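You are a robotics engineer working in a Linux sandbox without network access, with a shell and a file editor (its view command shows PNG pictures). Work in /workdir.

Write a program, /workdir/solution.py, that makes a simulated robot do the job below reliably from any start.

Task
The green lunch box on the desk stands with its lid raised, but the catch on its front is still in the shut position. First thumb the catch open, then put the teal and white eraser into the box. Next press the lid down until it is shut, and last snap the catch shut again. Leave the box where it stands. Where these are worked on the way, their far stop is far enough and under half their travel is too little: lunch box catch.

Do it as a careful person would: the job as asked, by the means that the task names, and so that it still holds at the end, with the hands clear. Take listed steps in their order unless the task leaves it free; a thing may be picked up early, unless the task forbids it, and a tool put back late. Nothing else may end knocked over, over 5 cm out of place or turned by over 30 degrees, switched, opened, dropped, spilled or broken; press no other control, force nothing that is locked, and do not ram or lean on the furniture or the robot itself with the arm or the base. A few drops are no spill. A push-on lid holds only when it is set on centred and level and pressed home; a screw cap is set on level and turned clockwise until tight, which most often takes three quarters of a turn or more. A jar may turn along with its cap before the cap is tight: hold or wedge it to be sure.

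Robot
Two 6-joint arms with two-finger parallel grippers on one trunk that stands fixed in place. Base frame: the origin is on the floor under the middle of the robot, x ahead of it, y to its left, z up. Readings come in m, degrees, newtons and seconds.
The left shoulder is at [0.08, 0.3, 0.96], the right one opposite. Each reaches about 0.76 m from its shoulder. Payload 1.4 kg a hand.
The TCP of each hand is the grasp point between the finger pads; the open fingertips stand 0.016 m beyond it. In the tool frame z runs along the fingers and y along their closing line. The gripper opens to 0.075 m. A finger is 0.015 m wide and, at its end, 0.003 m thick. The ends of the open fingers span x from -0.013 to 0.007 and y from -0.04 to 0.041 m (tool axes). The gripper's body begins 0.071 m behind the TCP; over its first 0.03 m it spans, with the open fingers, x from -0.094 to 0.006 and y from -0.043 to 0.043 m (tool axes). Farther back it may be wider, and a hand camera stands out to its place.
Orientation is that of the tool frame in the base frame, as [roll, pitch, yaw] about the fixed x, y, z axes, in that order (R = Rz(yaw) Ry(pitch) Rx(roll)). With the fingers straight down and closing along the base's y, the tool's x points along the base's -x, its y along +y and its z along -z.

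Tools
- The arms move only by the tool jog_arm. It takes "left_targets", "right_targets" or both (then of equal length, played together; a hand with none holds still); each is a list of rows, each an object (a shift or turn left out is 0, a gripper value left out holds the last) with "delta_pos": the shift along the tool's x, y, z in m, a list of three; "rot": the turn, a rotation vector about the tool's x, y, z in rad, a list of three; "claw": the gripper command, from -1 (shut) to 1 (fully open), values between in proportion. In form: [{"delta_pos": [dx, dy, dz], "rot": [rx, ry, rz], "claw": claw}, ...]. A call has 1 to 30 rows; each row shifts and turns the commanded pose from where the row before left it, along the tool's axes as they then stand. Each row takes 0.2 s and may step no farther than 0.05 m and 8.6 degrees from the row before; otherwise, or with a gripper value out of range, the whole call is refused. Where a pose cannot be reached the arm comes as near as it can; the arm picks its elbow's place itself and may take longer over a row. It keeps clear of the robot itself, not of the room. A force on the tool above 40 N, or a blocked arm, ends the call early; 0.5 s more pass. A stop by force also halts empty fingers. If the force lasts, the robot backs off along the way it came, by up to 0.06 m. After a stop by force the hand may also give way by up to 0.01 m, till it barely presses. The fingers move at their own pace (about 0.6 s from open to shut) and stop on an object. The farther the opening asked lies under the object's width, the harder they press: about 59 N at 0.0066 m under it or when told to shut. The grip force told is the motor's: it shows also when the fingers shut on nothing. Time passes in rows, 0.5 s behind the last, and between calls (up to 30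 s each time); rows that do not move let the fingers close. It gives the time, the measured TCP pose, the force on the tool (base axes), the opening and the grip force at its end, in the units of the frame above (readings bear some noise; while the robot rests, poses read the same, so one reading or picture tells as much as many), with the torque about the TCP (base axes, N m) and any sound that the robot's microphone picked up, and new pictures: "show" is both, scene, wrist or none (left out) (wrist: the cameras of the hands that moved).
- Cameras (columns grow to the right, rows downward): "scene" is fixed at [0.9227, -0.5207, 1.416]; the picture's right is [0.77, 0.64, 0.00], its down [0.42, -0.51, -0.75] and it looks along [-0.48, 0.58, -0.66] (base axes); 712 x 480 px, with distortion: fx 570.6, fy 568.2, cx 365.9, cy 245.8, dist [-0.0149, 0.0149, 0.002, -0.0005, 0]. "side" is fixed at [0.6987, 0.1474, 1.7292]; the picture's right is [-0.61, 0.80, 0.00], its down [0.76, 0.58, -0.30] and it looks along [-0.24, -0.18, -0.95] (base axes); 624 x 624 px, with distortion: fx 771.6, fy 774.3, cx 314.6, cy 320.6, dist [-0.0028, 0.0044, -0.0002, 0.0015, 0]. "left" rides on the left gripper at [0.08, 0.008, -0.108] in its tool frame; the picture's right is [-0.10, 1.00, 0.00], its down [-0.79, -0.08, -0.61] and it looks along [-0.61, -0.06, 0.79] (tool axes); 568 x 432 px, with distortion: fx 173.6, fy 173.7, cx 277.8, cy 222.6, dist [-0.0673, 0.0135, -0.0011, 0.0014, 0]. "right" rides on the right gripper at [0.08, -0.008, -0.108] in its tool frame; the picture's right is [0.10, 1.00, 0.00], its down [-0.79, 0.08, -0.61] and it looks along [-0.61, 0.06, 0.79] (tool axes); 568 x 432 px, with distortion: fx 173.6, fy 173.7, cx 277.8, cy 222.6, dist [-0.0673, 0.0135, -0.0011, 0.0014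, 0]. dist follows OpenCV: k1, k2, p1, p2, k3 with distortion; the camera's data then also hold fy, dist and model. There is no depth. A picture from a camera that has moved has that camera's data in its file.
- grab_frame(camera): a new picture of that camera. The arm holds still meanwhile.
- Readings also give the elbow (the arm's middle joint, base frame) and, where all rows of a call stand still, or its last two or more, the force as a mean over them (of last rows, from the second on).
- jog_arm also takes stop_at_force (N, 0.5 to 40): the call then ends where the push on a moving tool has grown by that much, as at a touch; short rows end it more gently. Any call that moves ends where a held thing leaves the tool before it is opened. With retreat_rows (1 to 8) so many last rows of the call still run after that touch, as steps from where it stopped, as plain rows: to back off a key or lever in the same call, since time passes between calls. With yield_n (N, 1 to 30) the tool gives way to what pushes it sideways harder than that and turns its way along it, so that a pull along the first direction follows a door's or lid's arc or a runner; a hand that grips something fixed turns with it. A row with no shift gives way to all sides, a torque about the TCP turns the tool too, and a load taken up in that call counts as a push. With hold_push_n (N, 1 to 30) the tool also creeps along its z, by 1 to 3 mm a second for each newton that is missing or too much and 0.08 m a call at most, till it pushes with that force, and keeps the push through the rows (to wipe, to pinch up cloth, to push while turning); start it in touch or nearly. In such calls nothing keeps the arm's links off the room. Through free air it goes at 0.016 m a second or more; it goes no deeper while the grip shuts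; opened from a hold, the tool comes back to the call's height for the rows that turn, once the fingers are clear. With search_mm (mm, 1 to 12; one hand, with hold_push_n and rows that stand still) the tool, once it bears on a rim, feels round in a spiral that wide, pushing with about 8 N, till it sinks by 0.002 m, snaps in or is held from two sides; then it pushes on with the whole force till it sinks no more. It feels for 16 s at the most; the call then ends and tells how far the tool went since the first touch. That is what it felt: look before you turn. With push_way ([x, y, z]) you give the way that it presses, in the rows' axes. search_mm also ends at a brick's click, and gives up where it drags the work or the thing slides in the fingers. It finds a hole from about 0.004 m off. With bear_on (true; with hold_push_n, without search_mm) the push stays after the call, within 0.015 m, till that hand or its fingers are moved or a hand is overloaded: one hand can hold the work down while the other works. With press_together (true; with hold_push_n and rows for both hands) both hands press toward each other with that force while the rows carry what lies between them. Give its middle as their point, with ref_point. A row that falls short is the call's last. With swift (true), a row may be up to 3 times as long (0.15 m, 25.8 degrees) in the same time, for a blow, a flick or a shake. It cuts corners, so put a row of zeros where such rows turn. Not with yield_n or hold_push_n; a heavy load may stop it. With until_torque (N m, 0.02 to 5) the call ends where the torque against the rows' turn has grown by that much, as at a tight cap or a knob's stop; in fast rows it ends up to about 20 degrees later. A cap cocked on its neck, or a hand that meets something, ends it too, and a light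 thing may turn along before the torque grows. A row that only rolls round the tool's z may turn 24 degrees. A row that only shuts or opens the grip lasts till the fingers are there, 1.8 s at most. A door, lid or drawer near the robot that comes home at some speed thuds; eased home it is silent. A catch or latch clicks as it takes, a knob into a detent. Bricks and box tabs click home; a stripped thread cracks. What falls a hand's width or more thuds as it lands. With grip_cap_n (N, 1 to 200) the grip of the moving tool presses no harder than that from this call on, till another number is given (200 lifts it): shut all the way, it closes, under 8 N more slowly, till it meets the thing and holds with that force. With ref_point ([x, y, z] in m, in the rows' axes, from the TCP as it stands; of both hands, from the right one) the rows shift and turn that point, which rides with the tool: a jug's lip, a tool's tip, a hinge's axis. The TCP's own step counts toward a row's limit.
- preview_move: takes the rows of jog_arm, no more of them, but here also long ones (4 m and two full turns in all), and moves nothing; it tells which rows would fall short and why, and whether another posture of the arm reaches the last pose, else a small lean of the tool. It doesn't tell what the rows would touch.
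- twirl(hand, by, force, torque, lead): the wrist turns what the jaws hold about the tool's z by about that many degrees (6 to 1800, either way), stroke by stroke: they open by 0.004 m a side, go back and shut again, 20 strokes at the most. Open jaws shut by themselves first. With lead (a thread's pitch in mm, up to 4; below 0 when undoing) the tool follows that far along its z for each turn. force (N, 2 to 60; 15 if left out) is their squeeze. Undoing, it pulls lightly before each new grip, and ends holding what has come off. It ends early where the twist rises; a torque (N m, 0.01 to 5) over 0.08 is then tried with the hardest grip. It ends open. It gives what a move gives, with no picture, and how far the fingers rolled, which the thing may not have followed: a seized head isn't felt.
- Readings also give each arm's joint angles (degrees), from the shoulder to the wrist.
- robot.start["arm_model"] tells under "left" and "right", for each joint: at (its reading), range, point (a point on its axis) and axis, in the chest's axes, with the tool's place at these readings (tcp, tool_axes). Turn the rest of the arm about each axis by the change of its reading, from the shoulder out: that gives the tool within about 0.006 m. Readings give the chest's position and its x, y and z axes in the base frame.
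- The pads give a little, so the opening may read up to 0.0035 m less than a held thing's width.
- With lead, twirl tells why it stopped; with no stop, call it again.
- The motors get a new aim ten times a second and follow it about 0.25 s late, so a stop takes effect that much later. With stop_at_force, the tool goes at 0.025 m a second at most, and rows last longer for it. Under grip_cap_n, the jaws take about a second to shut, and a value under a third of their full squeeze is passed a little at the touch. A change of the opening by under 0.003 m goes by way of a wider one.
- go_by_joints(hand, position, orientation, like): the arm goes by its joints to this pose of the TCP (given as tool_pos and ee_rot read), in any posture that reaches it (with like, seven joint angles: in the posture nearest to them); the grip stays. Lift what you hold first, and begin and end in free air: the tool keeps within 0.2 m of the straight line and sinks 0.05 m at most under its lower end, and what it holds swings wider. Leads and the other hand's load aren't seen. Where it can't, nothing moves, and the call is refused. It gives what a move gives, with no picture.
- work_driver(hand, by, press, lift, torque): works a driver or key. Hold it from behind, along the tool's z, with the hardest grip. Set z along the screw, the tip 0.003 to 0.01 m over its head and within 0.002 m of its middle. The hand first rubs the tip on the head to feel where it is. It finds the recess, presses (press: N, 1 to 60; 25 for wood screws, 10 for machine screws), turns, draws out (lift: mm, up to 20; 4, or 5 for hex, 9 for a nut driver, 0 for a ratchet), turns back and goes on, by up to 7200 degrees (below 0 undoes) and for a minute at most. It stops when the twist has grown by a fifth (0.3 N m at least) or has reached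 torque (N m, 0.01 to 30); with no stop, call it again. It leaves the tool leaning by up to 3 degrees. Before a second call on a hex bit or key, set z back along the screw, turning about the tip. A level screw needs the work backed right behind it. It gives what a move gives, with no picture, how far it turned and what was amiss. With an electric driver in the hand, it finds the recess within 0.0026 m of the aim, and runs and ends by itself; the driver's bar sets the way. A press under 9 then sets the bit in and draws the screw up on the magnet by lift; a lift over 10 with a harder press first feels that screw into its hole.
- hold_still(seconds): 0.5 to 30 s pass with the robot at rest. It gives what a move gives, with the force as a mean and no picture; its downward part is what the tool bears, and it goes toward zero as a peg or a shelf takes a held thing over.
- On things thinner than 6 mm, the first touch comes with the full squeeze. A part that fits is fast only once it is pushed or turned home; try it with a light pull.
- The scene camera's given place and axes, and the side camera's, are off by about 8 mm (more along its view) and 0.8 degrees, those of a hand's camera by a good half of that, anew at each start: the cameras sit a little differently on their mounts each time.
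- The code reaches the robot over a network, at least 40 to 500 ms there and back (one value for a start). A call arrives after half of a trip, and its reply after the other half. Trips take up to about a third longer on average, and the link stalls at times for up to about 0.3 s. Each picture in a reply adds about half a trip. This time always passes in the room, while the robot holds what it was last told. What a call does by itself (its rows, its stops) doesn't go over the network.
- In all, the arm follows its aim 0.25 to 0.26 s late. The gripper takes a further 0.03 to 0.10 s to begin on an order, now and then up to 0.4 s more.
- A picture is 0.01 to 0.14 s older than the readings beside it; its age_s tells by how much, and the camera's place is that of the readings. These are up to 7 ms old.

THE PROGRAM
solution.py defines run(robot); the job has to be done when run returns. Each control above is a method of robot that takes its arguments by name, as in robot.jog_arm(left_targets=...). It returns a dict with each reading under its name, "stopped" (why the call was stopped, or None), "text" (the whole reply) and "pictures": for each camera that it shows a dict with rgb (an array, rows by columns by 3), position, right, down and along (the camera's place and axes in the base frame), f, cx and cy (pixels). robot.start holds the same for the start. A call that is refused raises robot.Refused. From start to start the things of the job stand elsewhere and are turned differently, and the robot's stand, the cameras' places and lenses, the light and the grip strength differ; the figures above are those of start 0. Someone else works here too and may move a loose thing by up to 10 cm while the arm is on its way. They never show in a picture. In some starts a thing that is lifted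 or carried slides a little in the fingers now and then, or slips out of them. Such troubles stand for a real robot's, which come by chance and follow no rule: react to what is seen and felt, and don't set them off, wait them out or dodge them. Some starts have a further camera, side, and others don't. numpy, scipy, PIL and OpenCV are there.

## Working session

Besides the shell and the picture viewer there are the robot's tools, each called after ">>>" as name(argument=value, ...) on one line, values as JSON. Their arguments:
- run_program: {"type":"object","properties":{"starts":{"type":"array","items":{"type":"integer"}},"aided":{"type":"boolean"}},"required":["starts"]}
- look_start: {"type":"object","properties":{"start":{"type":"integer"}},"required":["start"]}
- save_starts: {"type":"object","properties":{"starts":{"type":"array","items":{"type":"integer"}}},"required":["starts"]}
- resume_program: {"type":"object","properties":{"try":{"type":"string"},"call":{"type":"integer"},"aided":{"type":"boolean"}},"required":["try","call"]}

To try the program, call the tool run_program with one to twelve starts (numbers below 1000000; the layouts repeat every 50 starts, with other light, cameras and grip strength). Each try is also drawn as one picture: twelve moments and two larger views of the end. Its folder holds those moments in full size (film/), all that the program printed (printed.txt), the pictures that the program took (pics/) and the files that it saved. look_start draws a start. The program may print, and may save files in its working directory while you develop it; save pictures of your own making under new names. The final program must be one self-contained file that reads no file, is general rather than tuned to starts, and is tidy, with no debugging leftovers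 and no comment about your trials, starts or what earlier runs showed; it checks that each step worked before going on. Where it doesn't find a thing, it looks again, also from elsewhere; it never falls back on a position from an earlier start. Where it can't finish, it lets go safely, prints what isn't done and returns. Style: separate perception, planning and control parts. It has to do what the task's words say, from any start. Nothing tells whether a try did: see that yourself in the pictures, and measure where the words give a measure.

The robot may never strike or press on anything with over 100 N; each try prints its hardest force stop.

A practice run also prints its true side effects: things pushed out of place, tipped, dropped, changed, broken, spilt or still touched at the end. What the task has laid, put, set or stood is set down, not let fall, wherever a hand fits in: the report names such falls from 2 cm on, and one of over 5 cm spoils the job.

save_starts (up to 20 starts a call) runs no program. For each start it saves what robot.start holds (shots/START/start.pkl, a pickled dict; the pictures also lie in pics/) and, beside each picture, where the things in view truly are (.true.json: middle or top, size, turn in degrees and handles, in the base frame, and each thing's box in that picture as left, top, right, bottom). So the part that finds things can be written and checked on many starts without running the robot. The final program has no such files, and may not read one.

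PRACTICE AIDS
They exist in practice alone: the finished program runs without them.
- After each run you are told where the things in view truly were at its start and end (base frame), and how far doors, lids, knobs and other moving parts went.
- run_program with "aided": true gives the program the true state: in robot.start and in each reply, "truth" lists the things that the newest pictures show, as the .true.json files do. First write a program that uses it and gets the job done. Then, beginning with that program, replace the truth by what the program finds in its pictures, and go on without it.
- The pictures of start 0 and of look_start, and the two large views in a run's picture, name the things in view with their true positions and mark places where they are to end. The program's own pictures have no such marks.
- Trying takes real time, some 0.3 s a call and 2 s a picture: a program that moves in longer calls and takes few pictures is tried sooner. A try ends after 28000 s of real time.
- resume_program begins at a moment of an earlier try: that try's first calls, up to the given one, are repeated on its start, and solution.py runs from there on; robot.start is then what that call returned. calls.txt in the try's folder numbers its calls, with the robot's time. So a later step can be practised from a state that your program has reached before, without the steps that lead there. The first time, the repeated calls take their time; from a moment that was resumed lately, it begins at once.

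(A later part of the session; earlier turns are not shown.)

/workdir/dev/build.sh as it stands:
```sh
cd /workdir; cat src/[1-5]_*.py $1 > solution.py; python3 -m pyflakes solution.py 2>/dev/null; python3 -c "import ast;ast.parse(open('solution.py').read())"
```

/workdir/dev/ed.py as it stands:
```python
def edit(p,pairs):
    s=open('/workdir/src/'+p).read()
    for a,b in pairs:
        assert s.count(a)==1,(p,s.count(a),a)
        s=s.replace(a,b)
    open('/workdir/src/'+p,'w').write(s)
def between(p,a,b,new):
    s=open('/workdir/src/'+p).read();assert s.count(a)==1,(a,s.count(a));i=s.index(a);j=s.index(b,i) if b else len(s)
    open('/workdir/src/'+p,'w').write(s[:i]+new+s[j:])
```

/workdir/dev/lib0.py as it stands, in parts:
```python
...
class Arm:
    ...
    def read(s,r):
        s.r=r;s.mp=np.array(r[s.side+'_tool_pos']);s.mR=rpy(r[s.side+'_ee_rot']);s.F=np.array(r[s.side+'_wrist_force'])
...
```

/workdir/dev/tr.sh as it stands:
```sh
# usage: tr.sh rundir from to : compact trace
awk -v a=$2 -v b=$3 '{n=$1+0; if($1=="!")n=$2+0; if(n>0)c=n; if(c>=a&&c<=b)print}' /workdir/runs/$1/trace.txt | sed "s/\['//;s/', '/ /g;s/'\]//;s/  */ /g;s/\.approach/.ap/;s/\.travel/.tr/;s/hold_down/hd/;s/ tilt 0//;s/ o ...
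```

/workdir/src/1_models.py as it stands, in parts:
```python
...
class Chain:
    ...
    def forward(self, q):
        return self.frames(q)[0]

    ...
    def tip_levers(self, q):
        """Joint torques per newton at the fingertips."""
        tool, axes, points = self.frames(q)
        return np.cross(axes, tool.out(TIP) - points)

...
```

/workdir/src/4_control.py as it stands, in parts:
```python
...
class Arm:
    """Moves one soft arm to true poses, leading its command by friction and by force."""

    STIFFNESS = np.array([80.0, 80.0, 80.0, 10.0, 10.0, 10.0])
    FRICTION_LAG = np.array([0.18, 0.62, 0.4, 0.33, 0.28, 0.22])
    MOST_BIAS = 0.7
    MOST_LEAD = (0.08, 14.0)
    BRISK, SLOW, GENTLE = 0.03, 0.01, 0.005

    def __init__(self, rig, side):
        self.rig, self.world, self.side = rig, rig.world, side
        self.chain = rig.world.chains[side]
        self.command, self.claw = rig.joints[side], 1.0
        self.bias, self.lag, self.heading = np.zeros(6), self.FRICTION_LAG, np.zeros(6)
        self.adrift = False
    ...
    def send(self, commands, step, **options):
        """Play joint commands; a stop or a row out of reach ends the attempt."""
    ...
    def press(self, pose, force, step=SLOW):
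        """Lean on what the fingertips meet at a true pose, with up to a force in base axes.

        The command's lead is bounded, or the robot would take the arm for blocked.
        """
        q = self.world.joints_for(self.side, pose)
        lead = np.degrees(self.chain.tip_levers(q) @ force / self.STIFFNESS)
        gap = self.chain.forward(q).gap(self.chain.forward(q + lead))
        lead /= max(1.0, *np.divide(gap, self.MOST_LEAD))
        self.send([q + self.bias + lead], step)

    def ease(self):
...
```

```bash
cd /workdir; python3 - <<'E'
exec(open('dev/ed.py').read())
edit('4_control.py',[("MOST_LEAD = (0.08, 14.0)","MOST_LEAD = (0.075, 13.5)"),
('''        lead = np.degrees(self.chain.tip_levers(q) @ force / self.STIFFNESS)
        gap = self.chain.forward(q).gap(self.chain.forward(q + lead))
        lead /= max(1.0, *np.divide(gap, self.MOST_LEAD))
        self.send([q + self.bias + lead], step)
''','''        command = q + self.bias + np.degrees(self.chain.tip_levers(q) @ force / self.STIFFNESS)
        lead = self.chain.forward(self.q).gap(self.chain.forward(command))
        excess = max(1.0, *np.divide(lead, self.MOST_LEAD))
        self.send([self.q + (command - self.q) / excess], step)
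''')])
E
sh dev/tr.sh 038_start178 8 42; sh dev/tr.sh 038_start161 120 135;  sh dev/tr.sh 038_start198 90 106
```

```text
 8 BOX[0] True sc10 si8 le7/51 ri7 [-22 1 2] [-10 -9 -1] 444,-132,10 L75.7 C0 | 450,-133,10 L75.0 C0.0
PAIR left 3.6 (0,86,42 a-68 t72 r-90) right 2.3 (-93,0,30 a-10 t35 r-0)
10 48s l oc.hd.ap (-13,86,89 a-68 t72 r-90) F [0 0 0]
 14 BOX[1] True le9 sc10 si8 [-20 1 1] 450,-134,10 L75.3 C0 | 450,-133,10 L75.0 C0.0
15 54s l oc.hd.ap (1,86,83 a-68 t72 r-90) F [0 1 0]
16 56s l oc.hd (0,86,62 a-68 t72 r-90) F [ 0 -1 0]
 17 BOX[2] True le9 [-2 -2 0] 451,-133,10 L75.4 C0 | 450,-133,10 L75.0 C0.0
18 58s l oc.hd (1,85,44 a-68 t72 r-90) F [0 1 1]
19 60s l oc.hd (0,86,41 a-68 t72 r-89) F [ 0 1 -7]
21 64s r oc.ap (-74,-2,108 a-10 t35 r0) F [0 0 1]
 25 BOX[3] True ri8 sc10 si8 [ 1 -4 -1] 449,-134,10 L75.8 C0 | 450,-133,10 L75.6 C0.0
26 70s r oc.ap (-60,-2,95 a-10 t35 r-0) F [ 1 0 -2]
27 72s r oc (-50,-2,69 a-10 t35 r0) F [ 1 0 -3]
 28 BOX[4] True ri8 [-1 1 0] 450,-135,10 L75.5 C0 | 450,-133,10 L75.7 C0.0
29 74s r oc (-53,-2,55 a-10 t35 r-0) F [ 2 0 -3]
30 75s r oc (-59,-2,52 a-10 t35 r-0) F [-1 0 2]
31 77s r oc (-61,-3,50 a-10 t34 r-0) F [-2 0 0]
32 78s r oc (-62,-2,50 a-10 t34 r-0) F [-2 0 -2]
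33 79s r oc (-91,-9,34 a-13 t28 r-5) F [-1 0 0]
34 82s r oc (-90,0,33 a-9 t36 r1) F [ 2 0 -3]
35 83s r oc (-90,-1,33 a-9 t35 r1) F [ 0 0 -1]
36 87s r oc (-60,-2,96 a-10 t35 r0) F [-1 0 2]
 39 BOX[5] True ri8 sc9 si7 [0 0 0] 449,-134,10 L103.9 C77 | 450,-133,10 L105.0 C80.0
40 93s r oc.park (-155,-201,155 a-5 t10 r-0) F [0 0 2]
42 98s l oc.let_up (1,85,44 a-68 t73 r-89) F [0 0 0]
120 346s r sl.lower_lid (118,-1,159 a-0 t49 r-90) F [-1 0 1] op 50
121 347s r sl.lower_lid (119,1,160 a-0 t50 r-90) F [-1 0 1] op 50
 122 BOX[25] True ri7 [ 1 1 -1] 573,-215,-0 L104.9 C77 | 571,-215,0 L105.0 C80.0
124 356s r sl.lower_lid (-6,-1,147 a-0 t52 r-90) F [-2 0 0] op 51
 127 BOX[26] True ri6 sc9 si10 [ 1 -2 2] 574,-215,-1 L55.8 C77 | 571,-215,0 L55.1 C80.0
128 363s r sl.lower_lid (-33,-2,93 a-0 t50 r-90) F [-1 0 1] op 75
 131 BOX[27] True ri9 sc10 si10/54 [-5 0 0] 578,-216,-1 L10.4 C77 | 576,-215,-1 L9.8 C80.0
132 368s r sl.lower_lid (-39,-2,80 a0 t49 r-90) F [-1 0 1] op 75
 ! 133 {'heard': 'click'}
133 371s r sl.lower_lid (-62,-2,87 a-0 t50 r-90) F [-2 0 2] op 75
134 373s r sl.lower_lid (-90,0,130 a0 t51 r-89) F [-2 0 0] op 75
 91 BOX[16] True ri7 sc9 si7 [ 1 1 -3] 656,-60,-10 L104.8 C79 | 650,-52,-9 L105.0 C80.0
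92 220s r sl.lower_lid.ap (64,-8,199 a10 t60 r90) F [ 3 2 -1] op 50
93 222s r sl.lower_lid (124,2,165 a10 t60 r90) F [-1 -1 0] op 50
 94 BOX[17] True ri7 [ 0 4 -1] 656,-61,-10 L105.0 C79 | 650,-52,-9 L105.0 C80.0
96 231s r sl.lower_lid (1,3,147 a10 t61 r91) F [-6 -4 3] op 50
 99 BOX[18] True ri6 sc9 si9 [ 1 -4 2] 656,-60,-10 L56.0 C79 | 650,-52,-10 L55.3 C80.0
100 237s r sl.lower_lid (-37,3,87 a9 t57 r89) F [-1 0 1] op 75
 103 BOX[19] True ri8 sc9 si6 [ 0 -2 1] 656,-60,-10 L9.4 C79 | 649,-52,-10 L8.7 C80.0
104 241s r sl.lower_lid (-40,1,76 a9 t57 r89) F [-1 0 1] op 75
 ! 105 {'heard': 'click'}
105 244s r sl.lower_lid (-66,4,87 a10 t58 r89) F [-4 -2 4] op 75
106 246s r sl.lower_lid (-96,4,126 a9 t57 r89) F [-4 -2 3] op 75
```

```bash
cd /workdir; sh dev/build.sh dev/dbg.py
```

```text
(no output)
```

>>> run_program(starts=[161,196,194,193,153,166,167,171,176,177,189,191], aided=true)

```text
start 161: the program ran to its end; ended at 402 s after 161 calls; force stops 0; side effects: none; picture: runs/039_start161/film.png
truly, at the start (base frame, m): lunch box catch middle [0.493, -0.216, 0.807], turned to 0.0 degrees (shut 0.0, open 80.0); eraser middle [0.567, 0.143, 0.766], turned -171.0 degrees; lunch box middle [0.571, -0.215, 0.781], turned -90.0 degrees; lunch box lid middle [0.645, -0.214, 0.881], turned to 75.0 degrees (shut 0.0, open 105.0); rear wheel middle [0.743, 0.317, 0.766], turned to 0.0 degrees (shut 0.0, open 360.0); toy car middle [0.75, 0.297, 0.773], turned -70.0 degrees; front wheel middle [0.757, 0.277, 0.766], turned to 0.0 degrees (shut 0.0, open 360.0); coin middle [0.75, 0.2, 0.761], turned -90.0 degrees; tumbler middle [0.78, -0.32, 0.806], turned -90.0 degrees
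truly, at the end (base frame, m): lunch box catch middle [0.492, -0.216, 0.807], turned to 0.0 degrees (shut 0.0, open 80.0); lunch box middle [0.571, -0.216, 0.781], turned -90.0 degrees; lunch box lid middle [0.568, -0.216, 0.827], turned to -0.0 degrees (shut 0.0, open 105.0); rear wheel middle [0.743, 0.317, 0.766], turned to 0.0 degrees (shut 0.0, open 360.0)
truly, parts that move: lunch box catch turns from 0 (shut) to 80 (open) degrees: 0 at the start, 0 to 80 on the way, 0 at the end; lunch box lid turns from 0 (shut) to 105 (open) degrees: 75 at the start, -0 to 105 on the way, -0 at the end; rear wheel turns from 0 (shut) to 360 (open) degrees: 0 at the start, 0 to 0 on the way, 0 at the end; front wheel turns from 0 (shut) to 360 (open) degrees: 0 at the start, 0 to 0 on the way, 0 at the end
Done: the eraser is in the lunch box, and lid and catch are shut.
sounds ['113click', '145click'] calls 161 real 987

start 196: the program ran to its end; ended at 380 s after 181 calls; force stops 0; side effects: none; picture: runs/039_start196/film.png
truly, at the start (base frame, m): lunch box catch middle [0.54, -0.284, 0.807], turned to 0.0 degrees (shut 0.0, open 80.0); eraser middle [0.691, 0.085, 0.766], turned -70.0 degrees; lunch box middle [0.618, -0.274, 0.781], turned -83.0 degrees; lunch box lid middle [0.691, -0.265, 0.881], turned to 75.0 degrees (shut 0.0, open 105.0); coin middle [0.75, 0.2, 0.761], turned -90.0 degrees; tumbler middle [0.78, -0.32, 0.806], turned -90.0 degrees; rear wheel middle [0.782, 0.36, 0.766], turned to 0.0 degrees (shut 0.0, open 360.0); toy car middle [0.789, 0.34, 0.773], turned -70.0 degrees; front wheel middle [0.796, 0.32, 0.766], turned to 0.0 degrees (shut 0.0, open 360.0)
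truly, at the end (base frame, m): lunch box catch middle [0.538, -0.283, 0.807], turned to 0.0 degrees (shut 0.0, open 80.0); lunch box middle [0.615, -0.273, 0.781], turned -83.0 degrees; lunch box lid middle [0.613, -0.274, 0.827], turned to -0.0 degrees (shut 0.0, open 105.0)
truly, parts that move: lunch box catch turns from 0 (shut) to 80 (open) degrees: 0 at the start, 0 to 80 on the way, 0 at the end; lunch box lid turns from 0 (shut) to 105 (open) degrees: 75 at the start, -0 to 105 on the way, -0 at the end; rear wheel turns from 0 (shut) to 360 (open) degrees: 0 at the start, 0 to 0 on the way, 0 at the end; front wheel turns from 0 (shut) to 360 (open) degrees: 0 at the start, 0 to 0 on the way, 0 at the end; desk fan vanes turns from 0 (shut) to 180 (open) degrees: 0 at the start, 0 to 0 on the way, 0 at the end; radio tuning knob turns from 0 (shut) to 270 (open) degrees: 0 at the start, 0 to 0 on the way, 0 at the end; right hutch drawer slides from 0 (shut) to 150 (open) mm: 0 at the start, 0 to 0 on the way, 0 at the end; radio volume knob turns from 0 (shut) to 270 (open) degrees: 0 at the start, 0 to 0 on the way, 0 at the end
Done: the eraser is in the lunch box, and lid and catch are shut.
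sounds ['131click', '165click'] calls 181 real 911

start 194: the program ran to its end; ended at 313 s after 162 calls; force stops 0; side effects: none; picture: runs/039_start194/film.png
truly, at the start (base frame, m): lunch box catch middle [0.549, -0.219, 0.807], turned to 0.0 degrees (shut 0.0, open 80.0); eraser middle [0.526, 0.109, 0.766], turned -12.0 degrees; lunch box middle [0.627, -0.217, 0.781], turned -88.0 degrees; lunch box lid middle [0.701, -0.215, 0.881], turned to 75.0 degrees (shut 0.0, open 105.0); coin middle [0.75, 0.2, 0.761], turned -90.0 degrees; tumbler middle [0.78, -0.32, 0.806], turned -90.0 degrees; rear wheel middle [0.791, 0.36, 0.766], turned to 0.0 degrees (shut 0.0, open 360.0); toy car middle [0.798, 0.34, 0.773], turned -70.0 degrees; front wheel middle [0.805, 0.32, 0.766], turned to 0.0 degrees (shut 0.0, open 360.0)
truly, at the end (base frame, m): lunch box catch middle [0.546, -0.219, 0.807], turned to 0.0 degrees (shut 0.0, open 80.0); lunch box middle [0.624, -0.218, 0.781], turned -90.0 degrees; lunch box lid middle [0.622, -0.218, 0.827], turned to -0.0 degrees (shut 0.0, open 105.0)
truly, parts that move: lunch box catch turns from 0 (shut) to 80 (open) degrees: 0 at the start, 0 to 80 on the way, 0 at the end; lunch box lid turns from 0 (shut) to 105 (open) degrees: 75 at the start, -0 to 105 on the way, -0 at the end; rear wheel turns from 0 (shut) to 360 (open) degrees: 0 at the start, 0 to 0 on the way, 0 at the end; front wheel turns from 0 (shut) to 360 (open) degrees: 0 at the start, 0 to 0 on the way, 0 at the end; right hutch drawer slides from 0 (shut) to 150 (open) mm: 0 at the start, 0 to 0 on the way, 0 at the end; radio tuning knob turns from 0 (shut) to 270 (open) degrees: 0 at the start, 0 to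 0 on the way, 0 at the end; radio volume knob turns from 0 (shut) to 270 (open) degrees: 0 at the start, 0 to 0 on the way, 0 at the end
Done: the eraser is in the lunch box, and lid and catch are shut.
sounds ['110click', '146click'] calls 162 real 741

start 193: the program ran to its end; ended at 395 s after 195 calls; force stops 0; side effects: none; picture: runs/039_start193/film.png
truly, at the start (base frame, m): lunch box catch middle [0.338, -0.098, 0.807], turned to 0.0 degrees (shut 0.0, open 80.0); eraser middle [0.531, 0.085, 0.766], turned 175.0 degrees; lunch box middle [0.416, -0.088, 0.781], turned -83.0 degrees; lunch box lid middle [0.489, -0.079, 0.881], turned to 75.0 degrees (shut 0.0, open 105.0); toy car middle [0.604, 0.39, 0.773], turned -70.0 degrees; front wheel middle [0.611, 0.37, 0.766], turned to 0.0 degrees (shut 0.0, open 360.0); rear wheel middle [0.597, 0.41, 0.766], turned to 0.0 degrees (shut 0.0, open 360.0); coin middle [0.65, 0.25, 0.761], turned -90.0 degrees; tumbler middle [0.68, -0.27, 0.806], turned -90.0 degrees; letter block middle [0.714, 0.35, 0.777], turned -102.0 degrees; pencil middle [0.664, 0.09, 0.764], turned -8.0 degrees; coin middle [0.73, 0.25, 0.761], turned -90.0 degrees; sponge middle [0.67, -0.51, 0.778]; coin middle [0.74, 0.195, 0.761], turned -90.0 degrees; water bottle middle [0.78, -0.37, 0.866], turned -90.0 degrees; notebook middle [0.679, -0.05, 0.766], turned -86.0 degrees
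truly, at the end (base frame, m): lunch box catch middle [0.34, -0.099, 0.807], turned to 0.0 degrees (shut 0.0, open 80.0); lunch box middle [0.418, -0.091, 0.781], turned -84.0 degrees; lunch box lid middle [0.415, -0.091, 0.827], turned to -0.0 degrees (shut 0.0, open 105.0); rear wheel middle [0.597, 0.41, 0.766], turned to 0.0 degrees (shut 0.0, open 360.0); toy car middle [0.604, 0.39, 0.773], turned -70.0 degrees; front wheel middle [0.611, 0.37, 0.766], turned to 0.0 degrees (shut 0.0, open 360.0); coin middle [0.65, 0.25, 0.761], turned -90.0 degrees; tumbler middle [0.68, -0.27, 0.806], turned -90.0 degrees; sponge middle [0.67, -0.51, 0.778]; letter block middle [0.714, 0.35, 0.777], turned -102.0 degrees; baseball cap middle [0.695, 0.537, 0.811], turned -65.0 degrees
truly, parts that move: lunch box catch turns from 0 (shut) to 80 (open) degrees: 0 at the start, 0 to 80 on the way, 0 at the end; lunch box lid turns from 0 (shut) to 105 (open) degrees: 75 at the start, -0 to 105 on the way, -0 at the end; front wheel turns from 0 (shut) to 360 (open) degrees: 0 at the start, 0 to 0 on the way, 0 at the end; rear wheel turns from 0 (shut) to 360 (open) degrees: 0 at the start, 0 to 0 on the way, 0 at the end
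Could not yet snap the catch shut: the right arm fell short of its way.
Done: the eraser is in the lunch box, and lid and catch are shut.
sounds ['100click', '133click'] calls 195 real 941

start 153: the program ran to its end; ended at 373 s after 154 calls; force stops 0; side effects: none; picture: runs/039_start153/film.png
truly, at the start (base frame, m): lunch box catch middle [0.531, -0.1, 0.807], turned to 0.0 degrees (shut 0.0, open 80.0); eraser middle [0.655, 0.1, 0.766], turned 101.0 degrees; lunch box middle [0.609, -0.1, 0.781], turned -90.0 degrees; lunch box lid middle [0.683, -0.1, 0.881], turned to 75.0 degrees (shut 0.0, open 105.0); coin middle [0.7, 0.25, 0.761], turned -90.0 degrees; tumbler middle [0.73, -0.27, 0.806], turned -90.0 degrees; toy car middle [0.759, 0.39, 0.773], turned -70.0 degrees; rear wheel middle [0.752, 0.41, 0.766], turned to 0.0 degrees (shut 0.0, open 360.0); front wheel middle [0.766, 0.37, 0.766], turned to 0.0 degrees (shut 0.0, open 360.0); sponge middle [0.72, -0.51, 0.778]; coin middle [0.78, 0.25, 0.761], turned -90.0 degrees; coin middle [0.79, 0.195, 0.761], turned -90.0 degrees; water bottle middle [0.83, -0.37, 0.866], turned -90.0 degrees; lid middle [0.83, -0.37, 0.97], turned -90.0 degrees
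truly, at the end (base frame, m): lunch box catch middle [0.531, -0.1, 0.807], turned to 0.0 degrees (shut 0.0, open 80.0); lunch box middle [0.609, -0.1, 0.781], turned -90.0 degrees; lunch box lid middle [0.606, -0.1, 0.827], turned to -0.0 degrees (shut 0.0, open 105.0); coin middle [0.7, 0.25, 0.761], turned -90.0 degrees; tumbler middle [0.73, -0.27, 0.806], turned -90.0 degrees; sponge middle [0.72, -0.51, 0.778]; rear wheel middle [0.752, 0.41, 0.766], turned to 0.0 degrees (shut 0.0, open 360.0); toy car middle [0.759, 0.39, 0.773], turned -70.0 degrees
truly, parts that move: lunch box catch turns from 0 (shut) to 80 (open) degrees: 0 at the start, 0 to 80 on the way, 0 at the end; lunch box lid turns from 0 (shut) to 105 (open) degrees: 75 at the start, -0 to 105 on the way, -0 at the end; rear wheel turns from 0 (shut) to 360 (open) degrees: 0 at the start, 0 to 0 on the way, 0 at the end; front wheel turns from 0 (shut) to 360 (open) degrees: 0 at the start, 0 to 0 on the way, 0 at the end; radio volume knob turns from 0 (shut) to 270 (open) degrees: 0 at the start, 0 to 0 on the way, 0 at the end; radio tuning knob turns from 0 (shut) to 270 (open) degrees: 0 at the start, 0 to 0 on the way, 0 at the end; right hutch drawer slides from 0 (shut) to 150 (open) mm: 0 at the start, 0 to 0 on the way, 0 at the end
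Done: the eraser is in the lunch box, and lid and catch are shut.
sounds ['103click', '138click'] calls 154 real 806

start 166: the program ran to its end; ended at 321 s after 157 calls; force stops 0; side effects: none; picture: runs/039_start166/film.png
truly, at the start (base frame, m): lunch box catch middle [0.465, -0.104, 0.807], turned to 0.0 degrees (shut 0.0, open 80.0); eraser middle [0.668, 0.051, 0.766], turned 57.0 degrees; lunch box middle [0.542, -0.12, 0.781], turned -102.0 degrees; lunch box lid middle [0.614, -0.135, 0.881], turned to 75.0 degrees (shut 0.0, open 105.0); rear wheel middle [0.743, 0.369, 0.766], turned to 0.0 degrees (shut 0.0, open 360.0); toy car middle [0.75, 0.349, 0.773], turned -70.0 degrees; coin middle [0.75, 0.25, 0.761], turned -90.0 degrees; front wheel middle [0.757, 0.329, 0.766], turned to 0.0 degrees (shut 0.0, open 360.0); tumbler middle [0.78, -0.27, 0.806], turned -90.0 degrees; sponge middle [0.77, -0.51, 0.778]
truly, at the end (base frame, m): lunch box catch middle [0.465, -0.104, 0.807], turned to 0.0 degrees (shut 0.0, open 80.0); lunch box middle [0.542, -0.121, 0.781], turned -102.0 degrees; lunch box lid middle [0.539, -0.12, 0.827], turned to -0.0 degrees (shut 0.0, open 105.0); rear wheel middle [0.743, 0.369, 0.766], turned to 0.0 degrees (shut 0.0, open 360.0); toy car middle [0.75, 0.349, 0.773], turned -70.0 degrees
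truly, parts that move: lunch box catch turns from 0 (shut) to 80 (open) degrees: 0 at the start, 0 to 80 on the way, 0 at the end; lunch box lid turns from 0 (shut) to 105 (open) degrees: 75 at the start, -0 to 105 on the way, -0 at the end; rear wheel turns from 0 (shut) to 360 (open) degrees: 0 at the start, 0 to 0 on the way, 0 at the end; front wheel turns from 0 (shut) to 360 (open) degrees: 0 at the start, 0 to 0 on the way, 0 at the end
Done: the eraser is in the lunch box, and lid and catch are shut.
sounds ['108click', '141click'] calls 157 real 751

start 167: the program ran to its end; ended at 334 s after 154 calls; force stops 0; side effects: none; picture: runs/039_start167/film.png
truly, at the start (base frame, m): lunch box catch middle [0.456, -0.19, 0.807], turned to 0.0 degrees (shut 0.0, open 80.0); eraser middle [0.577, 0.029, 0.766], turned -115.0 degrees; lunch box middle [0.533, -0.203, 0.781], turned -100.0 degrees; lunch box lid middle [0.606, -0.216, 0.881], turned to 75.0 degrees (shut 0.0, open 105.0); coin middle [0.7, 0.2, 0.761], turned -90.0 degrees; tumbler middle [0.73, -0.32, 0.806], turned -90.0 degrees; rear wheel middle [0.739, 0.36, 0.766], turned to 0.0 degrees (shut 0.0, open 360.0); toy car middle [0.746, 0.34, 0.773], turned -70.0 degrees; front wheel middle [0.753, 0.32, 0.766], turned to 0.0 degrees (shut 0.0, open 360.0); coin middle [0.78, 0.2, 0.761], turned -90.0 degrees; sponge middle [0.72, -0.56, 0.778]; coin middle [0.79, 0.145, 0.761], turned -90.0 degrees; water bottle middle [0.83, -0.42, 0.866], turned -90.0 degrees
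truly, at the end (base frame, m): lunch box catch middle [0.456, -0.19, 0.807], turned to 0.0 degrees (shut 0.0, open 80.0); lunch box middle [0.533, -0.203, 0.781], turned -100.0 degrees; lunch box lid middle [0.53, -0.203, 0.827], turned to -0.0 degrees (shut 0.0, open 105.0); tumbler middle [0.73, -0.32, 0.806], turned -90.0 degrees; coin middle [0.7, 0.2, 0.761], turned -90.0 degrees; rear wheel middle [0.739, 0.36, 0.766], turned to 0.0 degrees (shut 0.0, open 360.0)
truly, parts that move: lunch box catch turns from 0 (shut) to 80 (open) degrees: 0 at the start, 0 to 80 on the way, 0 at the end; lunch box lid turns from 0 (shut) to 105 (open) degrees: 75 at the start, -0 to 105 on the way, -0 at the end; rear wheel turns from 0 (shut) to 360 (open) degrees: 0 at the start, 0 to 0 on the way, 0 at the end; front wheel turns from 0 (shut) to 360 (open) degrees: 0 at the start, 0 to 0 on the way, 0 at the end
Done: the eraser is in the lunch box, and lid and catch are shut.
sounds ['103click', '138click'] calls 154 real 821

start 171: the program ran to its end; ended at 294 s after 158 calls; force stops 0; side effects: none; picture: runs/039_start171/film.png
truly, at the start (base frame, m): lunch box catch middle [0.501, -0.191, 0.807], turned to 0.0 degrees (shut 0.0, open 80.0); eraser middle [0.444, 0.042, 0.766], turned -118.0 degrees; lunch box middle [0.579, -0.189, 0.781], turned -89.0 degrees; lunch box lid middle [0.653, -0.187, 0.881], turned to 75.0 degrees (shut 0.0, open 105.0); coin middle [0.7, 0.2, 0.761], turned -90.0 degrees; tumbler middle [0.73, -0.32, 0.806], turned -90.0 degrees; rear wheel middle [0.743, 0.36, 0.766], turned to 0.0 degrees (shut 0.0, open 360.0); toy car middle [0.75, 0.34, 0.773], turned -70.0 degrees; front wheel middle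 [0.757, 0.32, 0.766], turned to 0.0 degrees (shut 0.0, open 360.0); coin middle [0.78, 0.2, 0.761], turned -90.0 degrees; sponge middle [0.72, -0.56, 0.778]; coin middle [0.79, 0.145, 0.761], turned -90.0 degrees
truly, at the end (base frame, m): lunch box catch middle [0.5, -0.192, 0.807], turned to 0.0 degrees (shut 0.0, open 80.0); lunch box middle [0.578, -0.191, 0.781], turned -89.0 degrees; lunch box lid middle [0.575, -0.191, 0.827], turned to -0.0 degrees (shut 0.0, open 105.0); tumbler middle [0.73, -0.32, 0.806], turned -90.0 degrees; coin middle [0.7, 0.2, 0.761], turned -90.0 degrees; rear wheel middle [0.743, 0.36, 0.766], turned to 0.0 degrees (shut 0.0, open 360.0); toy car middle [0.75, 0.34, 0.773], turned -70.0 degrees
truly, parts that move: lunch box catch turns from 0 (shut) to 80 (open) degrees: 0 at the start, 0 to 80 on the way, 0 at the end; lunch box lid turns from 0 (shut) to 105 (open) degrees: 75 at the start, -0 to 105 on the way, -0 at the end; rear wheel turns from 0 (shut) to 360 (open) degrees: 0 at the start, 0 to 0 on the way, 0 at the end; front wheel turns from 0 (shut) to 360 (open) degrees: 0 at the start, 0 to 0 on the way, 0 at the end; right hutch drawer slides from 0 (shut) to 150 (open) mm: 0 at the start, 0 to 0 on the way, 0 at the end; radio volume knob turns from 0 (shut) to 270 (open) degrees: 0 at the start, 0 to 0 on the way, 0 at the end; radio tuning knob turns from 0 (shut) to 270 (open) degrees: 0 at the start, 0 to 0 on the way, 0 at the end
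Done: the eraser is in the lunch box, and lid and catch are shut.
sounds ['109click', '142click'] calls 158 real 721

start 176: the program ran to its end; ended at 345 s after 153 calls; force stops 0; side effects: none; picture: runs/039_start176/film.png
truly, at the start (base frame, m): lunch box catch middle [0.478, -0.211, 0.807], turned to 0.0 degrees (shut 0.0, open 80.0); eraser middle [0.609, 0.038, 0.766], turned 37.0 degrees; lunch box middle [0.556, -0.214, 0.781], turned -92.0 degrees; lunch box lid middle [0.63, -0.217, 0.881], turned to 75.0 degrees (shut 0.0, open 105.0); rear wheel middle [0.693, 0.363, 0.766], turned to 0.0 degrees (shut 0.0, open 360.0); toy car middle [0.7, 0.343, 0.773], turned -70.0 degrees; coin middle [0.7, 0.25, 0.761], turned -90.0 degrees; front wheel middle [0.707, 0.323, 0.766], turned to 0.0 degrees (shut 0.0, open 360.0); tumbler middle [0.73, -0.27, 0.806], turned -90.0 degrees; sponge middle [0.72, -0.51, 0.778]; coin middle [0.78, 0.25, 0.761], turned -90.0 degrees; coin middle [0.79, 0.195, 0.761], turned -90.0 degrees; letter block middle [0.81, 0.303, 0.777], turned -102.0 degrees; water bottle middle [0.83, -0.37, 0.866], turned -90.0 degrees; lid middle [0.83, -0.37, 0.97], turned -90.0 degrees; notebook middle [0.775, -0.097, 0.766], turned -86.0 degrees
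truly, at the end (base frame, m): lunch box catch middle [0.478, -0.214, 0.807], turned to 0.0 degrees (shut 0.0, open 80.0); lunch box middle [0.556, -0.216, 0.781], turned -92.0 degrees; lunch box lid middle [0.553, -0.216, 0.827], turned to -0.0 degrees (shut 0.0, open 105.0); rear wheel middle [0.693, 0.363, 0.766], turned to 0.0 degrees (shut 0.0, open 360.0); toy car middle [0.7, 0.343, 0.773], turned -70.0 degrees; front wheel middle [0.707, 0.323, 0.766], turned to 0.0 degrees (shut 0.0, open 360.0); coin middle [0.7, 0.25, 0.761], turned -90.0 degrees; tumbler middle [0.73, -0.27, 0.806], turned -90.0 degrees; sponge middle [0.72, -0.51, 0.778]
truly, parts that move: lunch box catch turns from 0 (shut) to 80 (open) degrees: 0 at the start, 0 to 80 on the way, 0 at the end; lunch box lid turns from 0 (shut) to 105 (open) degrees: 75 at the start, -0 to 105 on the way, -0 at the end; rear wheel turns from 0 (shut) to 360 (open) degrees: 0 at the start, 0 to 0 on the way, 0 at the end; front wheel turns from 0 (shut) to 360 (open) degrees: 0 at the start, 0 to 0 on the way, 0 at the end; desk fan vanes turns from 0 (shut) to 180 (open) degrees: 0 at the start, 0 to 0 on the way, 0 at the end
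Done: the eraser is in the lunch box, and lid and catch are shut.
sounds ['104click', '137click'] calls 153 real 782

start 177: the program ran to its end; ended at 354 s after 154 calls; force stops 0; side effects: none; picture: runs/039_start177/film.png
truly, at the start (base frame, m): lunch box catch middle [0.49, -0.128, 0.807], turned to 0.0 degrees (shut 0.0, open 80.0); eraser middle [0.665, 0.042, 0.766], turned -109.0 degrees; lunch box middle [0.566, -0.148, 0.781], turned -105.0 degrees; lunch box lid middle [0.637, -0.167, 0.881], turned to 75.0 degrees (shut 0.0, open 105.0); rear wheel middle [0.743, 0.386, 0.766], turned to 0.0 degrees (shut 0.0, open 360.0); toy car middle [0.75, 0.366, 0.773], turned -70.0 degrees; coin middle [0.75, 0.25, 0.761], turned -90.0 degrees; front wheel middle [0.757, 0.346, 0.766], turned to 0.0 degrees (shut 0.0, open 360.0); tumbler middle [0.78, -0.27, 0.806], turned -90.0 degrees; sponge middle [0.77, -0.51, 0.778]
truly, at the end (base frame, m): lunch box catch middle [0.491, -0.128, 0.807], turned to 0.0 degrees (shut 0.0, open 80.0); lunch box middle [0.566, -0.148, 0.781], turned -105.0 degrees; lunch box lid middle [0.564, -0.147, 0.827], turned to -0.0 degrees (shut 0.0, open 105.0); toy car middle [0.75, 0.366, 0.773], turned -70.0 degrees
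truly, parts that move: lunch box catch turns from 0 (shut) to 80 (open) degrees: 0 at the start, 0 to 80 on the way, 0 at the end; lunch box lid turns from 0 (shut) to 105 (open) degrees: 75 at the start, -0 to 105 on the way, -0 at the end; rear wheel turns from 0 (shut) to 360 (open) degrees: 0 at the start, 0 to 0 on the way, 0 at the end; front wheel turns from 0 (shut) to 360 (open) degrees: 0 at the start, 0 to 0 on the way, 0 at the end
Done: the eraser is in the lunch box, and lid and catch are shut.
sounds ['101click', '138click'] calls 154 real 789

start 189: the program ran to its end; ended at 322 s after 151 calls; force stops 0; side effects: none; picture: runs/039_start189/film.png
truly, at the start (base frame, m): lunch box catch middle [0.553, -0.09, 0.807], turned to 0.0 degrees (shut 0.0, open 80.0); eraser middle [0.494, 0.169, 0.766], turned -163.0 degrees; lunch box middle [0.631, -0.097, 0.781], turned -95.0 degrees; lunch box lid middle [0.704, -0.104, 0.881], turned to 75.0 degrees (shut 0.0, open 105.0); coin middle [0.7, 0.25, 0.761], turned -90.0 degrees; tumbler middle [0.73, -0.27, 0.806], turned -90.0 degrees; toy car middle [0.768, 0.39, 0.773], turned -70.0 degrees; rear wheel middle [0.761, 0.41, 0.766], turned to 0.0 degrees (shut 0.0, open 360.0); front wheel middle [0.775, 0.37, 0.766], turned to 0.0 degrees (shut 0.0, open 360.0); sponge middle [0.72, -0.51, 0.778]; coin middle [0.78, 0.25, 0.761], turned -90.0 degrees; coin middle [0.79, 0.195, 0.761], turned -90.0 degrees; water bottle middle [0.83, -0.37, 0.866], turned -90.0 degrees
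truly, at the end (base frame, m): lunch box catch middle [0.552, -0.089, 0.807], turned to 0.0 degrees (shut 0.0, open 80.0); lunch box middle [0.63, -0.096, 0.781], turned -96.0 degrees; lunch box lid middle [0.628, -0.096, 0.827], turned to -0.0 degrees (shut 0.0, open 105.0); coin middle [0.7, 0.25, 0.761], turned -90.0 degrees; tumbler middle [0.73, -0.27, 0.806], turned -90.0 degrees
truly, parts that move: lunch box catch turns from 0 (shut) to 80 (open) degrees: 0 at the start, 0 to 80 on the way, 0 at the end; lunch box lid turns from 0 (shut) to 105 (open) degrees: 75 at the start, -0 to 105 on the way, -0 at the end; rear wheel turns from 0 (shut) to 360 (open) degrees: 0 at the start, 0 to 0 on the way, 0 at the end; front wheel turns from 0 (shut) to 360 (open) degrees: 0 at the start, 0 to 0 on the way, 0 at the end; right hutch drawer slides from 0 (shut) to 150 (open) mm: 0 at the start, 0 to 0 on the way, 0 at the end; radio volume knob turns from 0 (shut) to 270 (open) degrees: 0 at the start, 0 to 0 on the way, 0 at the end; radio tuning knob turns from 0 (shut) to 270 (open) degrees: 0 at the start, 0 to 0 on the way, 0 at the end
Done: the eraser is in the lunch box, and lid and catch are shut.
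sounds ['103click', '135click'] calls 151 real 816

start 191: the program ran to its end; ended at 317 s after 149 calls; force stops 0; side effects: none; picture: runs/039_start191/film.png
truly, at the start (base frame, m): lunch box catch middle [0.43, -0.159, 0.807], turned to 0.0 degrees (shut 0.0, open 80.0); eraser middle [0.684, 0.126, 0.766], turned 47.0 degrees; lunch box middle [0.508, -0.167, 0.781], turned -96.0 degrees; lunch box lid middle [0.581, -0.175, 0.881], turned to 75.0 degrees (shut 0.0, open 105.0); coin middle [0.7, 0.2, 0.761], turned -90.0 degrees; tumbler middle [0.73, -0.32, 0.806], turned -90.0 degrees; rear wheel middle [0.721, 0.36, 0.766], turned to 0.0 degrees (shut 0.0, open 360.0); toy car middle [0.728, 0.34, 0.773], turned -70.0 degrees; front wheel middle [0.735, 0.32, 0.766], turned to 0.0 degrees (shut 0.0, open 360.0); coin middle [0.78, 0.2, 0.761], turned -90.0 degrees; sponge middle [0.72, -0.56, 0.778]; coin middle [0.79, 0.145, 0.761], turned -90.0 degrees; water bottle middle [0.83, -0.42, 0.866], turned -90.0 degrees
truly, at the end (base frame, m): lunch box catch middle [0.43, -0.159, 0.807], turned to 0.0 degrees (shut 0.0, open 80.0); lunch box middle [0.508, -0.167, 0.781], turned -96.0 degrees; lunch box lid middle [0.505, -0.167, 0.827], turned to -0.0 degrees (shut 0.0, open 105.0); tumbler middle [0.73, -0.32, 0.806], turned -90.0 degrees; toy car middle [0.728, 0.34, 0.773], turned -70.0 degrees; coin middle [0.7, 0.2, 0.761], turned -90.0 degrees; front wheel middle [0.735, 0.32, 0.766], turned to 0.0 degrees (shut 0.0, open 360.0)
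truly, parts that move: lunch box catch turns from 0 (shut) to 80 (open) degrees: 0 at the start, 0 to 80 on the way, 0 at the end; lunch box lid turns from 0 (shut) to 105 (open) degrees: 75 at the start, -0 to 105 on the way, -0 at the end; rear wheel turns from 0 (shut) to 360 (open) degrees: 0 at the start, 0 to 0 on the way, 0 at the end; front wheel turns from 0 (shut) to 360 (open) degrees: 0 at the start, 0 to 0 on the way, 0 at the end
Done: the eraser is in the lunch box, and lid and catch are shut.
sounds ['100click', '133click'] calls 149 real 819
```

```bash
cd /workdir; python3 dev/scan.py $(ls runs | grep ^039) | sed 's/ [0-9]* si[56];//g'; sh dev/tr.sh 039_start193 104 195; grep '!' runs/039_start193/trace.txt | cut -c1-500
```

```text
039_start153 14 jump8; 49 ri6; 80 ri6; 92 ri6; 103r lower_lid(-63,-0,90) F[-8, -2, 5]; 104r lower_lid(-91,2,133) F[-9, -3, 5]
039_start161 53 BOXFAIL ri0/0 [0; 53 BOXFAIL ri0/0 [0; 56 BOXFAIL ri0/0 [0; 56 BOXFAIL ri0/0 [0; 59 BOXFAIL ri0/0 [0; 59 BOXFAIL ri0/0 [0; 63 BOXFAIL ri0/0 [0; 63 BOXFAIL ri0/0 [0; 66 BOXFAIL ri0/0 [0; 66 BOXFAIL ri0/0 [0; 68 BOXFAIL ri0/0 [0; 68 BOXFAIL ri0/0 [0; 102 ri6; 107 ri6; 113r lower_lid(-60,-2,85) F[-5, 1, 3]; 114r lower_lid(-89,-1,126) F[-6, 1, 3]
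039_start166 94 si6
039_start167 14 jump16; 25 jump8; 40 catch77/80; 53 BOXFAIL ri0/0 [0; 53 BOXFAIL ri0/0 [0; 58 BOXFAIL ri0/0 [0; 58 BOXFAIL ri0/0 [0; 87 si6
039_start171 14 sc6; 14 jump9; 25 jump11; 64r lower(-130,237,5) F[1, 1, -5]; 103 sc5; 110r lower_lid(-93,-1,134) F[-5, 1, 2]
039_start176 14 jump9; 42 catch77/80; 55 BOXFAIL ri0/0 [0; 55 BOXFAIL ri0/0 [0; 57 BOXFAIL ri0/0 [0; 57 BOXFAIL ri0/0 [0; 76 moved(0, -3, 0); 98 ri6; 153 si6
039_start177 41 catch76/80; 54 ERASER[9] True le:0.59 le5/29; 144 catch3/0
039_start189 41 sc6; 69 sc6; 94r lower_lid(-1,2,146) F[-6, -2, 3]; 103r lower_lid(-66,1,89) F[-6, -2, 4]; 104r lower_lid(-95,1,131) F[-6, -3, 4]
039_start191 41 sc6; 41 catch77/80; 51 sc6; 54 le6; 68 sc6; 74 ERASER[14] True le:0.53 le4/33; 80 sc6; 86 sc6
039_start193 33r oc(-90,0,34) F[3, 2, -7]; 38 catch74/80; 48 sc6; 71 moved(-4, -3, 1); >>> Could not yet snap the catch shut: the right arm fell short of its way.; 185 moved(5, 0, -2); 195 si6
039_start194 45 moved(-3, -1, -2); 83 ERASER[14] True ri:0.38 ri5/23; 99 ri6; 105r lower_lid(-39,-2,93) F[7, 2, -4]
039_start196 14 jump11; 53 jump11; 53 ERASER[9] False le9/59 at; 56 BOXFAIL le0/0 [0; 56 BOXFAIL le0/0 [0; 61 BOXFAIL le0/0 [0; 61 BOXFAIL le0/0 [0; 81 ERASER[19] True le:0.53 le5/35; 120 ri6; 131r lower_lid(-64,-0,84) F[-5, -1, 3]; 132r lower_lid(-95,0,127) F[-6, -1, 4]; 135 moved(-3, -1, 0)
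 104 BOX[20] True le10 sc9 si6 [ 1 -1 -1] 416,-93,8 L0.4 C74 | 412,-91,8 L-0.0 C80.0
105 227s l sl.lower_lid.park (-21,462,158 a-12 t10 r1) F [ 0 0 -2] op 75
PAIR left 1.8 (-15,30,77 a-85 t20 r0) right 4.5 (-83,0,50 a-10 t30 r-90)
108 253s l sl.press_lid.hd.ap (-30,37,141 a-86 t20 r-1) F [ 0 0 -1]
 112 BOX[21] True le10 sc10 si6/42 [ 1 2 -1] 416,-94,8 L0.0 C74 | 412,-91,8 L-0.0 C80.0
113 258s l sl.press_lid.hd.ap (-18,39,129 a-86 t20 r-1) F [ 0 0 -1]
114 259s l sl.press_lid.hd (-14,29,95 a-85 t21 r1) F [ 0 0 -2]
115 260s l sl.press_lid.hd (-15,32,90 a-86 t20 r-1) F [ 0 0 -1]
 116 BOX[22] True le9 [-2 -1 1] 417,-93,8 L0.6 C74 | 412,-91,8 L-0.0 C80.0
117 262s l sl.press_lid.hd (-14,28,78 a-85 t20 r1) F [ 0 -1 -2]
118 264s l sl.press_lid.hd (-15,29,75 a-85 t20 r1) F [ 0 0 -11]
 121 BOX[23] True le9 sc9 si7/43 [ 0 -1 2] 416,-93,8 L0.2 C74 | 412,-91,8 L-0.0 C80.0
122 270s r sc.ap (-124,1,47 a-10 t30 r-90) F [1 0 0]
 126 BOX[24] True ri10 sc9 si6/43 [ 0 -3 0] 416,-93,8 L0.7 C74 | 412,-91,8 L-0.0 C80.0
127 275s r sc.ap (-124,-2,29 a-11 t30 r-90) F [0 0 0]
 128 BOX[25] True ri9 [-1 1 0] 417,-94,8 L0.7 C74 | 412,-91,8 L-0.0 C80.0
129 277s r sc.reach_under_catch (-114,2,11 a-10 t30 r-90) F [ 1 0 -2]
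130 278s r sc.reach_under_catch (-108,-0,11 a-10 t30 r-90) F [ 1 0 -2]
131 279s r sc.reach_under_catch (-103,-3,10 a-11 t30 r-91) F [ 1 -1 -3]
132 282s r sc (-99,-3,38 a-12 t28 r-93) F [ 2 0 -2]
 ! 133 {'heard': 'click'}
133 284s r sc (-87,-1,47 a-11 t29 r-91) F [1 0 0]
134 285s r sc (-87,-1,47 a-10 t29 r-91) F [0 0 0]
135 287s r sc (-111,2,52 a-9 t31 r-89) F [-1 0 1]
 139 BOX[26] True le9 ri10 sc9 si6/42 [ 0 -1 0] [ 1 -2 -1] 417,-93,8 L0.6 C2 | 413,-91,8 L-0.0 C0.0
 ! 140 {'right hand out of reach, approached as far as the arm can': "row 8 (row 8: the arm would meet the robot's body; short by 0.011 m and 3.0 degrees)"}
>>> Could not yet snap the catch shut: the right arm fell short of its way.
141 296s l withdraw.back_off (-14,27,79 a-84 t21 r1) F [ 0 0 -1]
142 299s l withdraw.back_off (-17,56,150 a-84 t20 r1) F [-1 1 3]
143 302s r withdraw.park (-125,-255,153 a-2 t9 r2) F [0 0 1]
146 310s l withdraw.park (-20,461,158 a-12 t11 r1) F [ 0 0 -1]
 151 BOX[27] True sc9 si6 le9/36 ri10/56 [4 0 0] [-2 0 -1] 416,-94,8 L0.0 C1 | 413,-91,8 L-0.0 C0.0
PAIR right 2.3 (-15,-60,77 a44 t20 r0) left 3.8 (-83,0,50 a0 t30 r90)
152 332s r sc.press_lid.hd.ap (-34,-67,141 a45 t20 r0) F [0 0 0]
 156 BOX[28] True ri9 sc9 si6/51 [ 0 -1 0] 416,-94,8 L0.0 C1 | 413,-91,8 L-0.0 C0.0
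157 337s r sc.press_lid.hd.ap (-22,-67,130 a45 t20 r0) F [0 0 0]
158 339s r sc.press_lid.hd (-15,-58,93 a44 t20 r-0) F [ 0 0 -2]
 159 BOX[29] True ri8 [0 0 0] 416,-94,8 L0.0 C1 | 413,-91,8 L-0.0 C0.0
160 341s r sc.press_lid.hd (-15,-60,77 a45 t20 r0) F [ 0 0 -2]
161 342s r sc.press_lid.hd (-16,-60,74 a44 t20 r-0) F [ 0 0 -11]
 164 BOX[30] True ri8 sc9 si7/54 [1 2 1] 416,-94,8 L0.0 C1 | 413,-91,8 L-0.0 C0.0
165 352s l sc.ap (-125,-0,46 a1 t30 r91) F [0 0 0]
 169 BOX[31] True le9 sc9 si6/53 [ 2 0 -1] 416,-94,8 L0.3 C1 | 413,-91,8 L-0.0 C0.0
170 357s l sc.ap (-123,-0,32 a-0 t30 r90) F [0 0 0]
 171 BOX[32] True le9 [0 1 0] 416,-94,8 L0.4 C1 | 413,-91,8 L-0.0 C0.0
172 360s l sc.reach_under_catch (-116,-1,12 a-1 t30 r89) F [ 1 0 -1]
173 361s l sc.reach_under_catch (-109,3,8 a1 t30 r91) F [0 0 0]
174 362s l sc.reach_under_catch (-99,-0,10 a1 t30 r91) F [ 1 0 -2]
175 365s l sc (-92,1,39 a1 t30 r91) F [0 0 0]
176 367s l sc (-83,-1,50 a-0 t30 r90) F [ 0 0 -1]
177 368s l sc (-83,-0,50 a-0 t30 r90) F [2 0 0]
178 369s l sc (-82,-0,50 a-0 t30 r90) F [3 0 0]
179 370s l sc (-78,2,50 a0 t30 r90) F [4 0 1]
180 371s l sc (-78,2,50 a0 t30 r90) F [0 0 0]
181 373s l sc (-112,-1,53 a-1 t30 r89) F [-1 0 2]
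 185 BOX[33] True le9 ri9 sc9 si6/53 [-6 -3 -2] [-2 0 0] 421,-94,6 L0.0 C0 | 418,-91,6 L-0.0 C0.0
186 383s l sc.park (-41,460,159 a-9 t11 r2) F [ 0 0 -1]
188 387s r sc.let_up (-13,-57,77 a45 t21 r-2) F [ 0 0 -1]
189 390s r sc.let_up (-21,-67,127 a44 t20 r-0) F [-1 0 4]
190 392s r sc.let_up.park (-117,-254,155 a-2 t10 r-1) F [0 0 1]
 195 BOX[34] True le9/39 ri10/56 sc10 si6 [ 2 -1 3] [-2 1 -1] 421,-94,6 L0.0 C0 | 418,-91,6 L-0.0 C0.0
>>> Done: the eraser is in the lunch box, and lid and catch are shut.
   ! 100 {'heard': 'click'}
   ! 133 {'heard': 'click'}
   ! 140 {'right hand out of reach, approached as far as the arm can': "row 8 (row 8: the arm would meet the robot's body; short by 0.011 m and 3.0 degrees)"}
```

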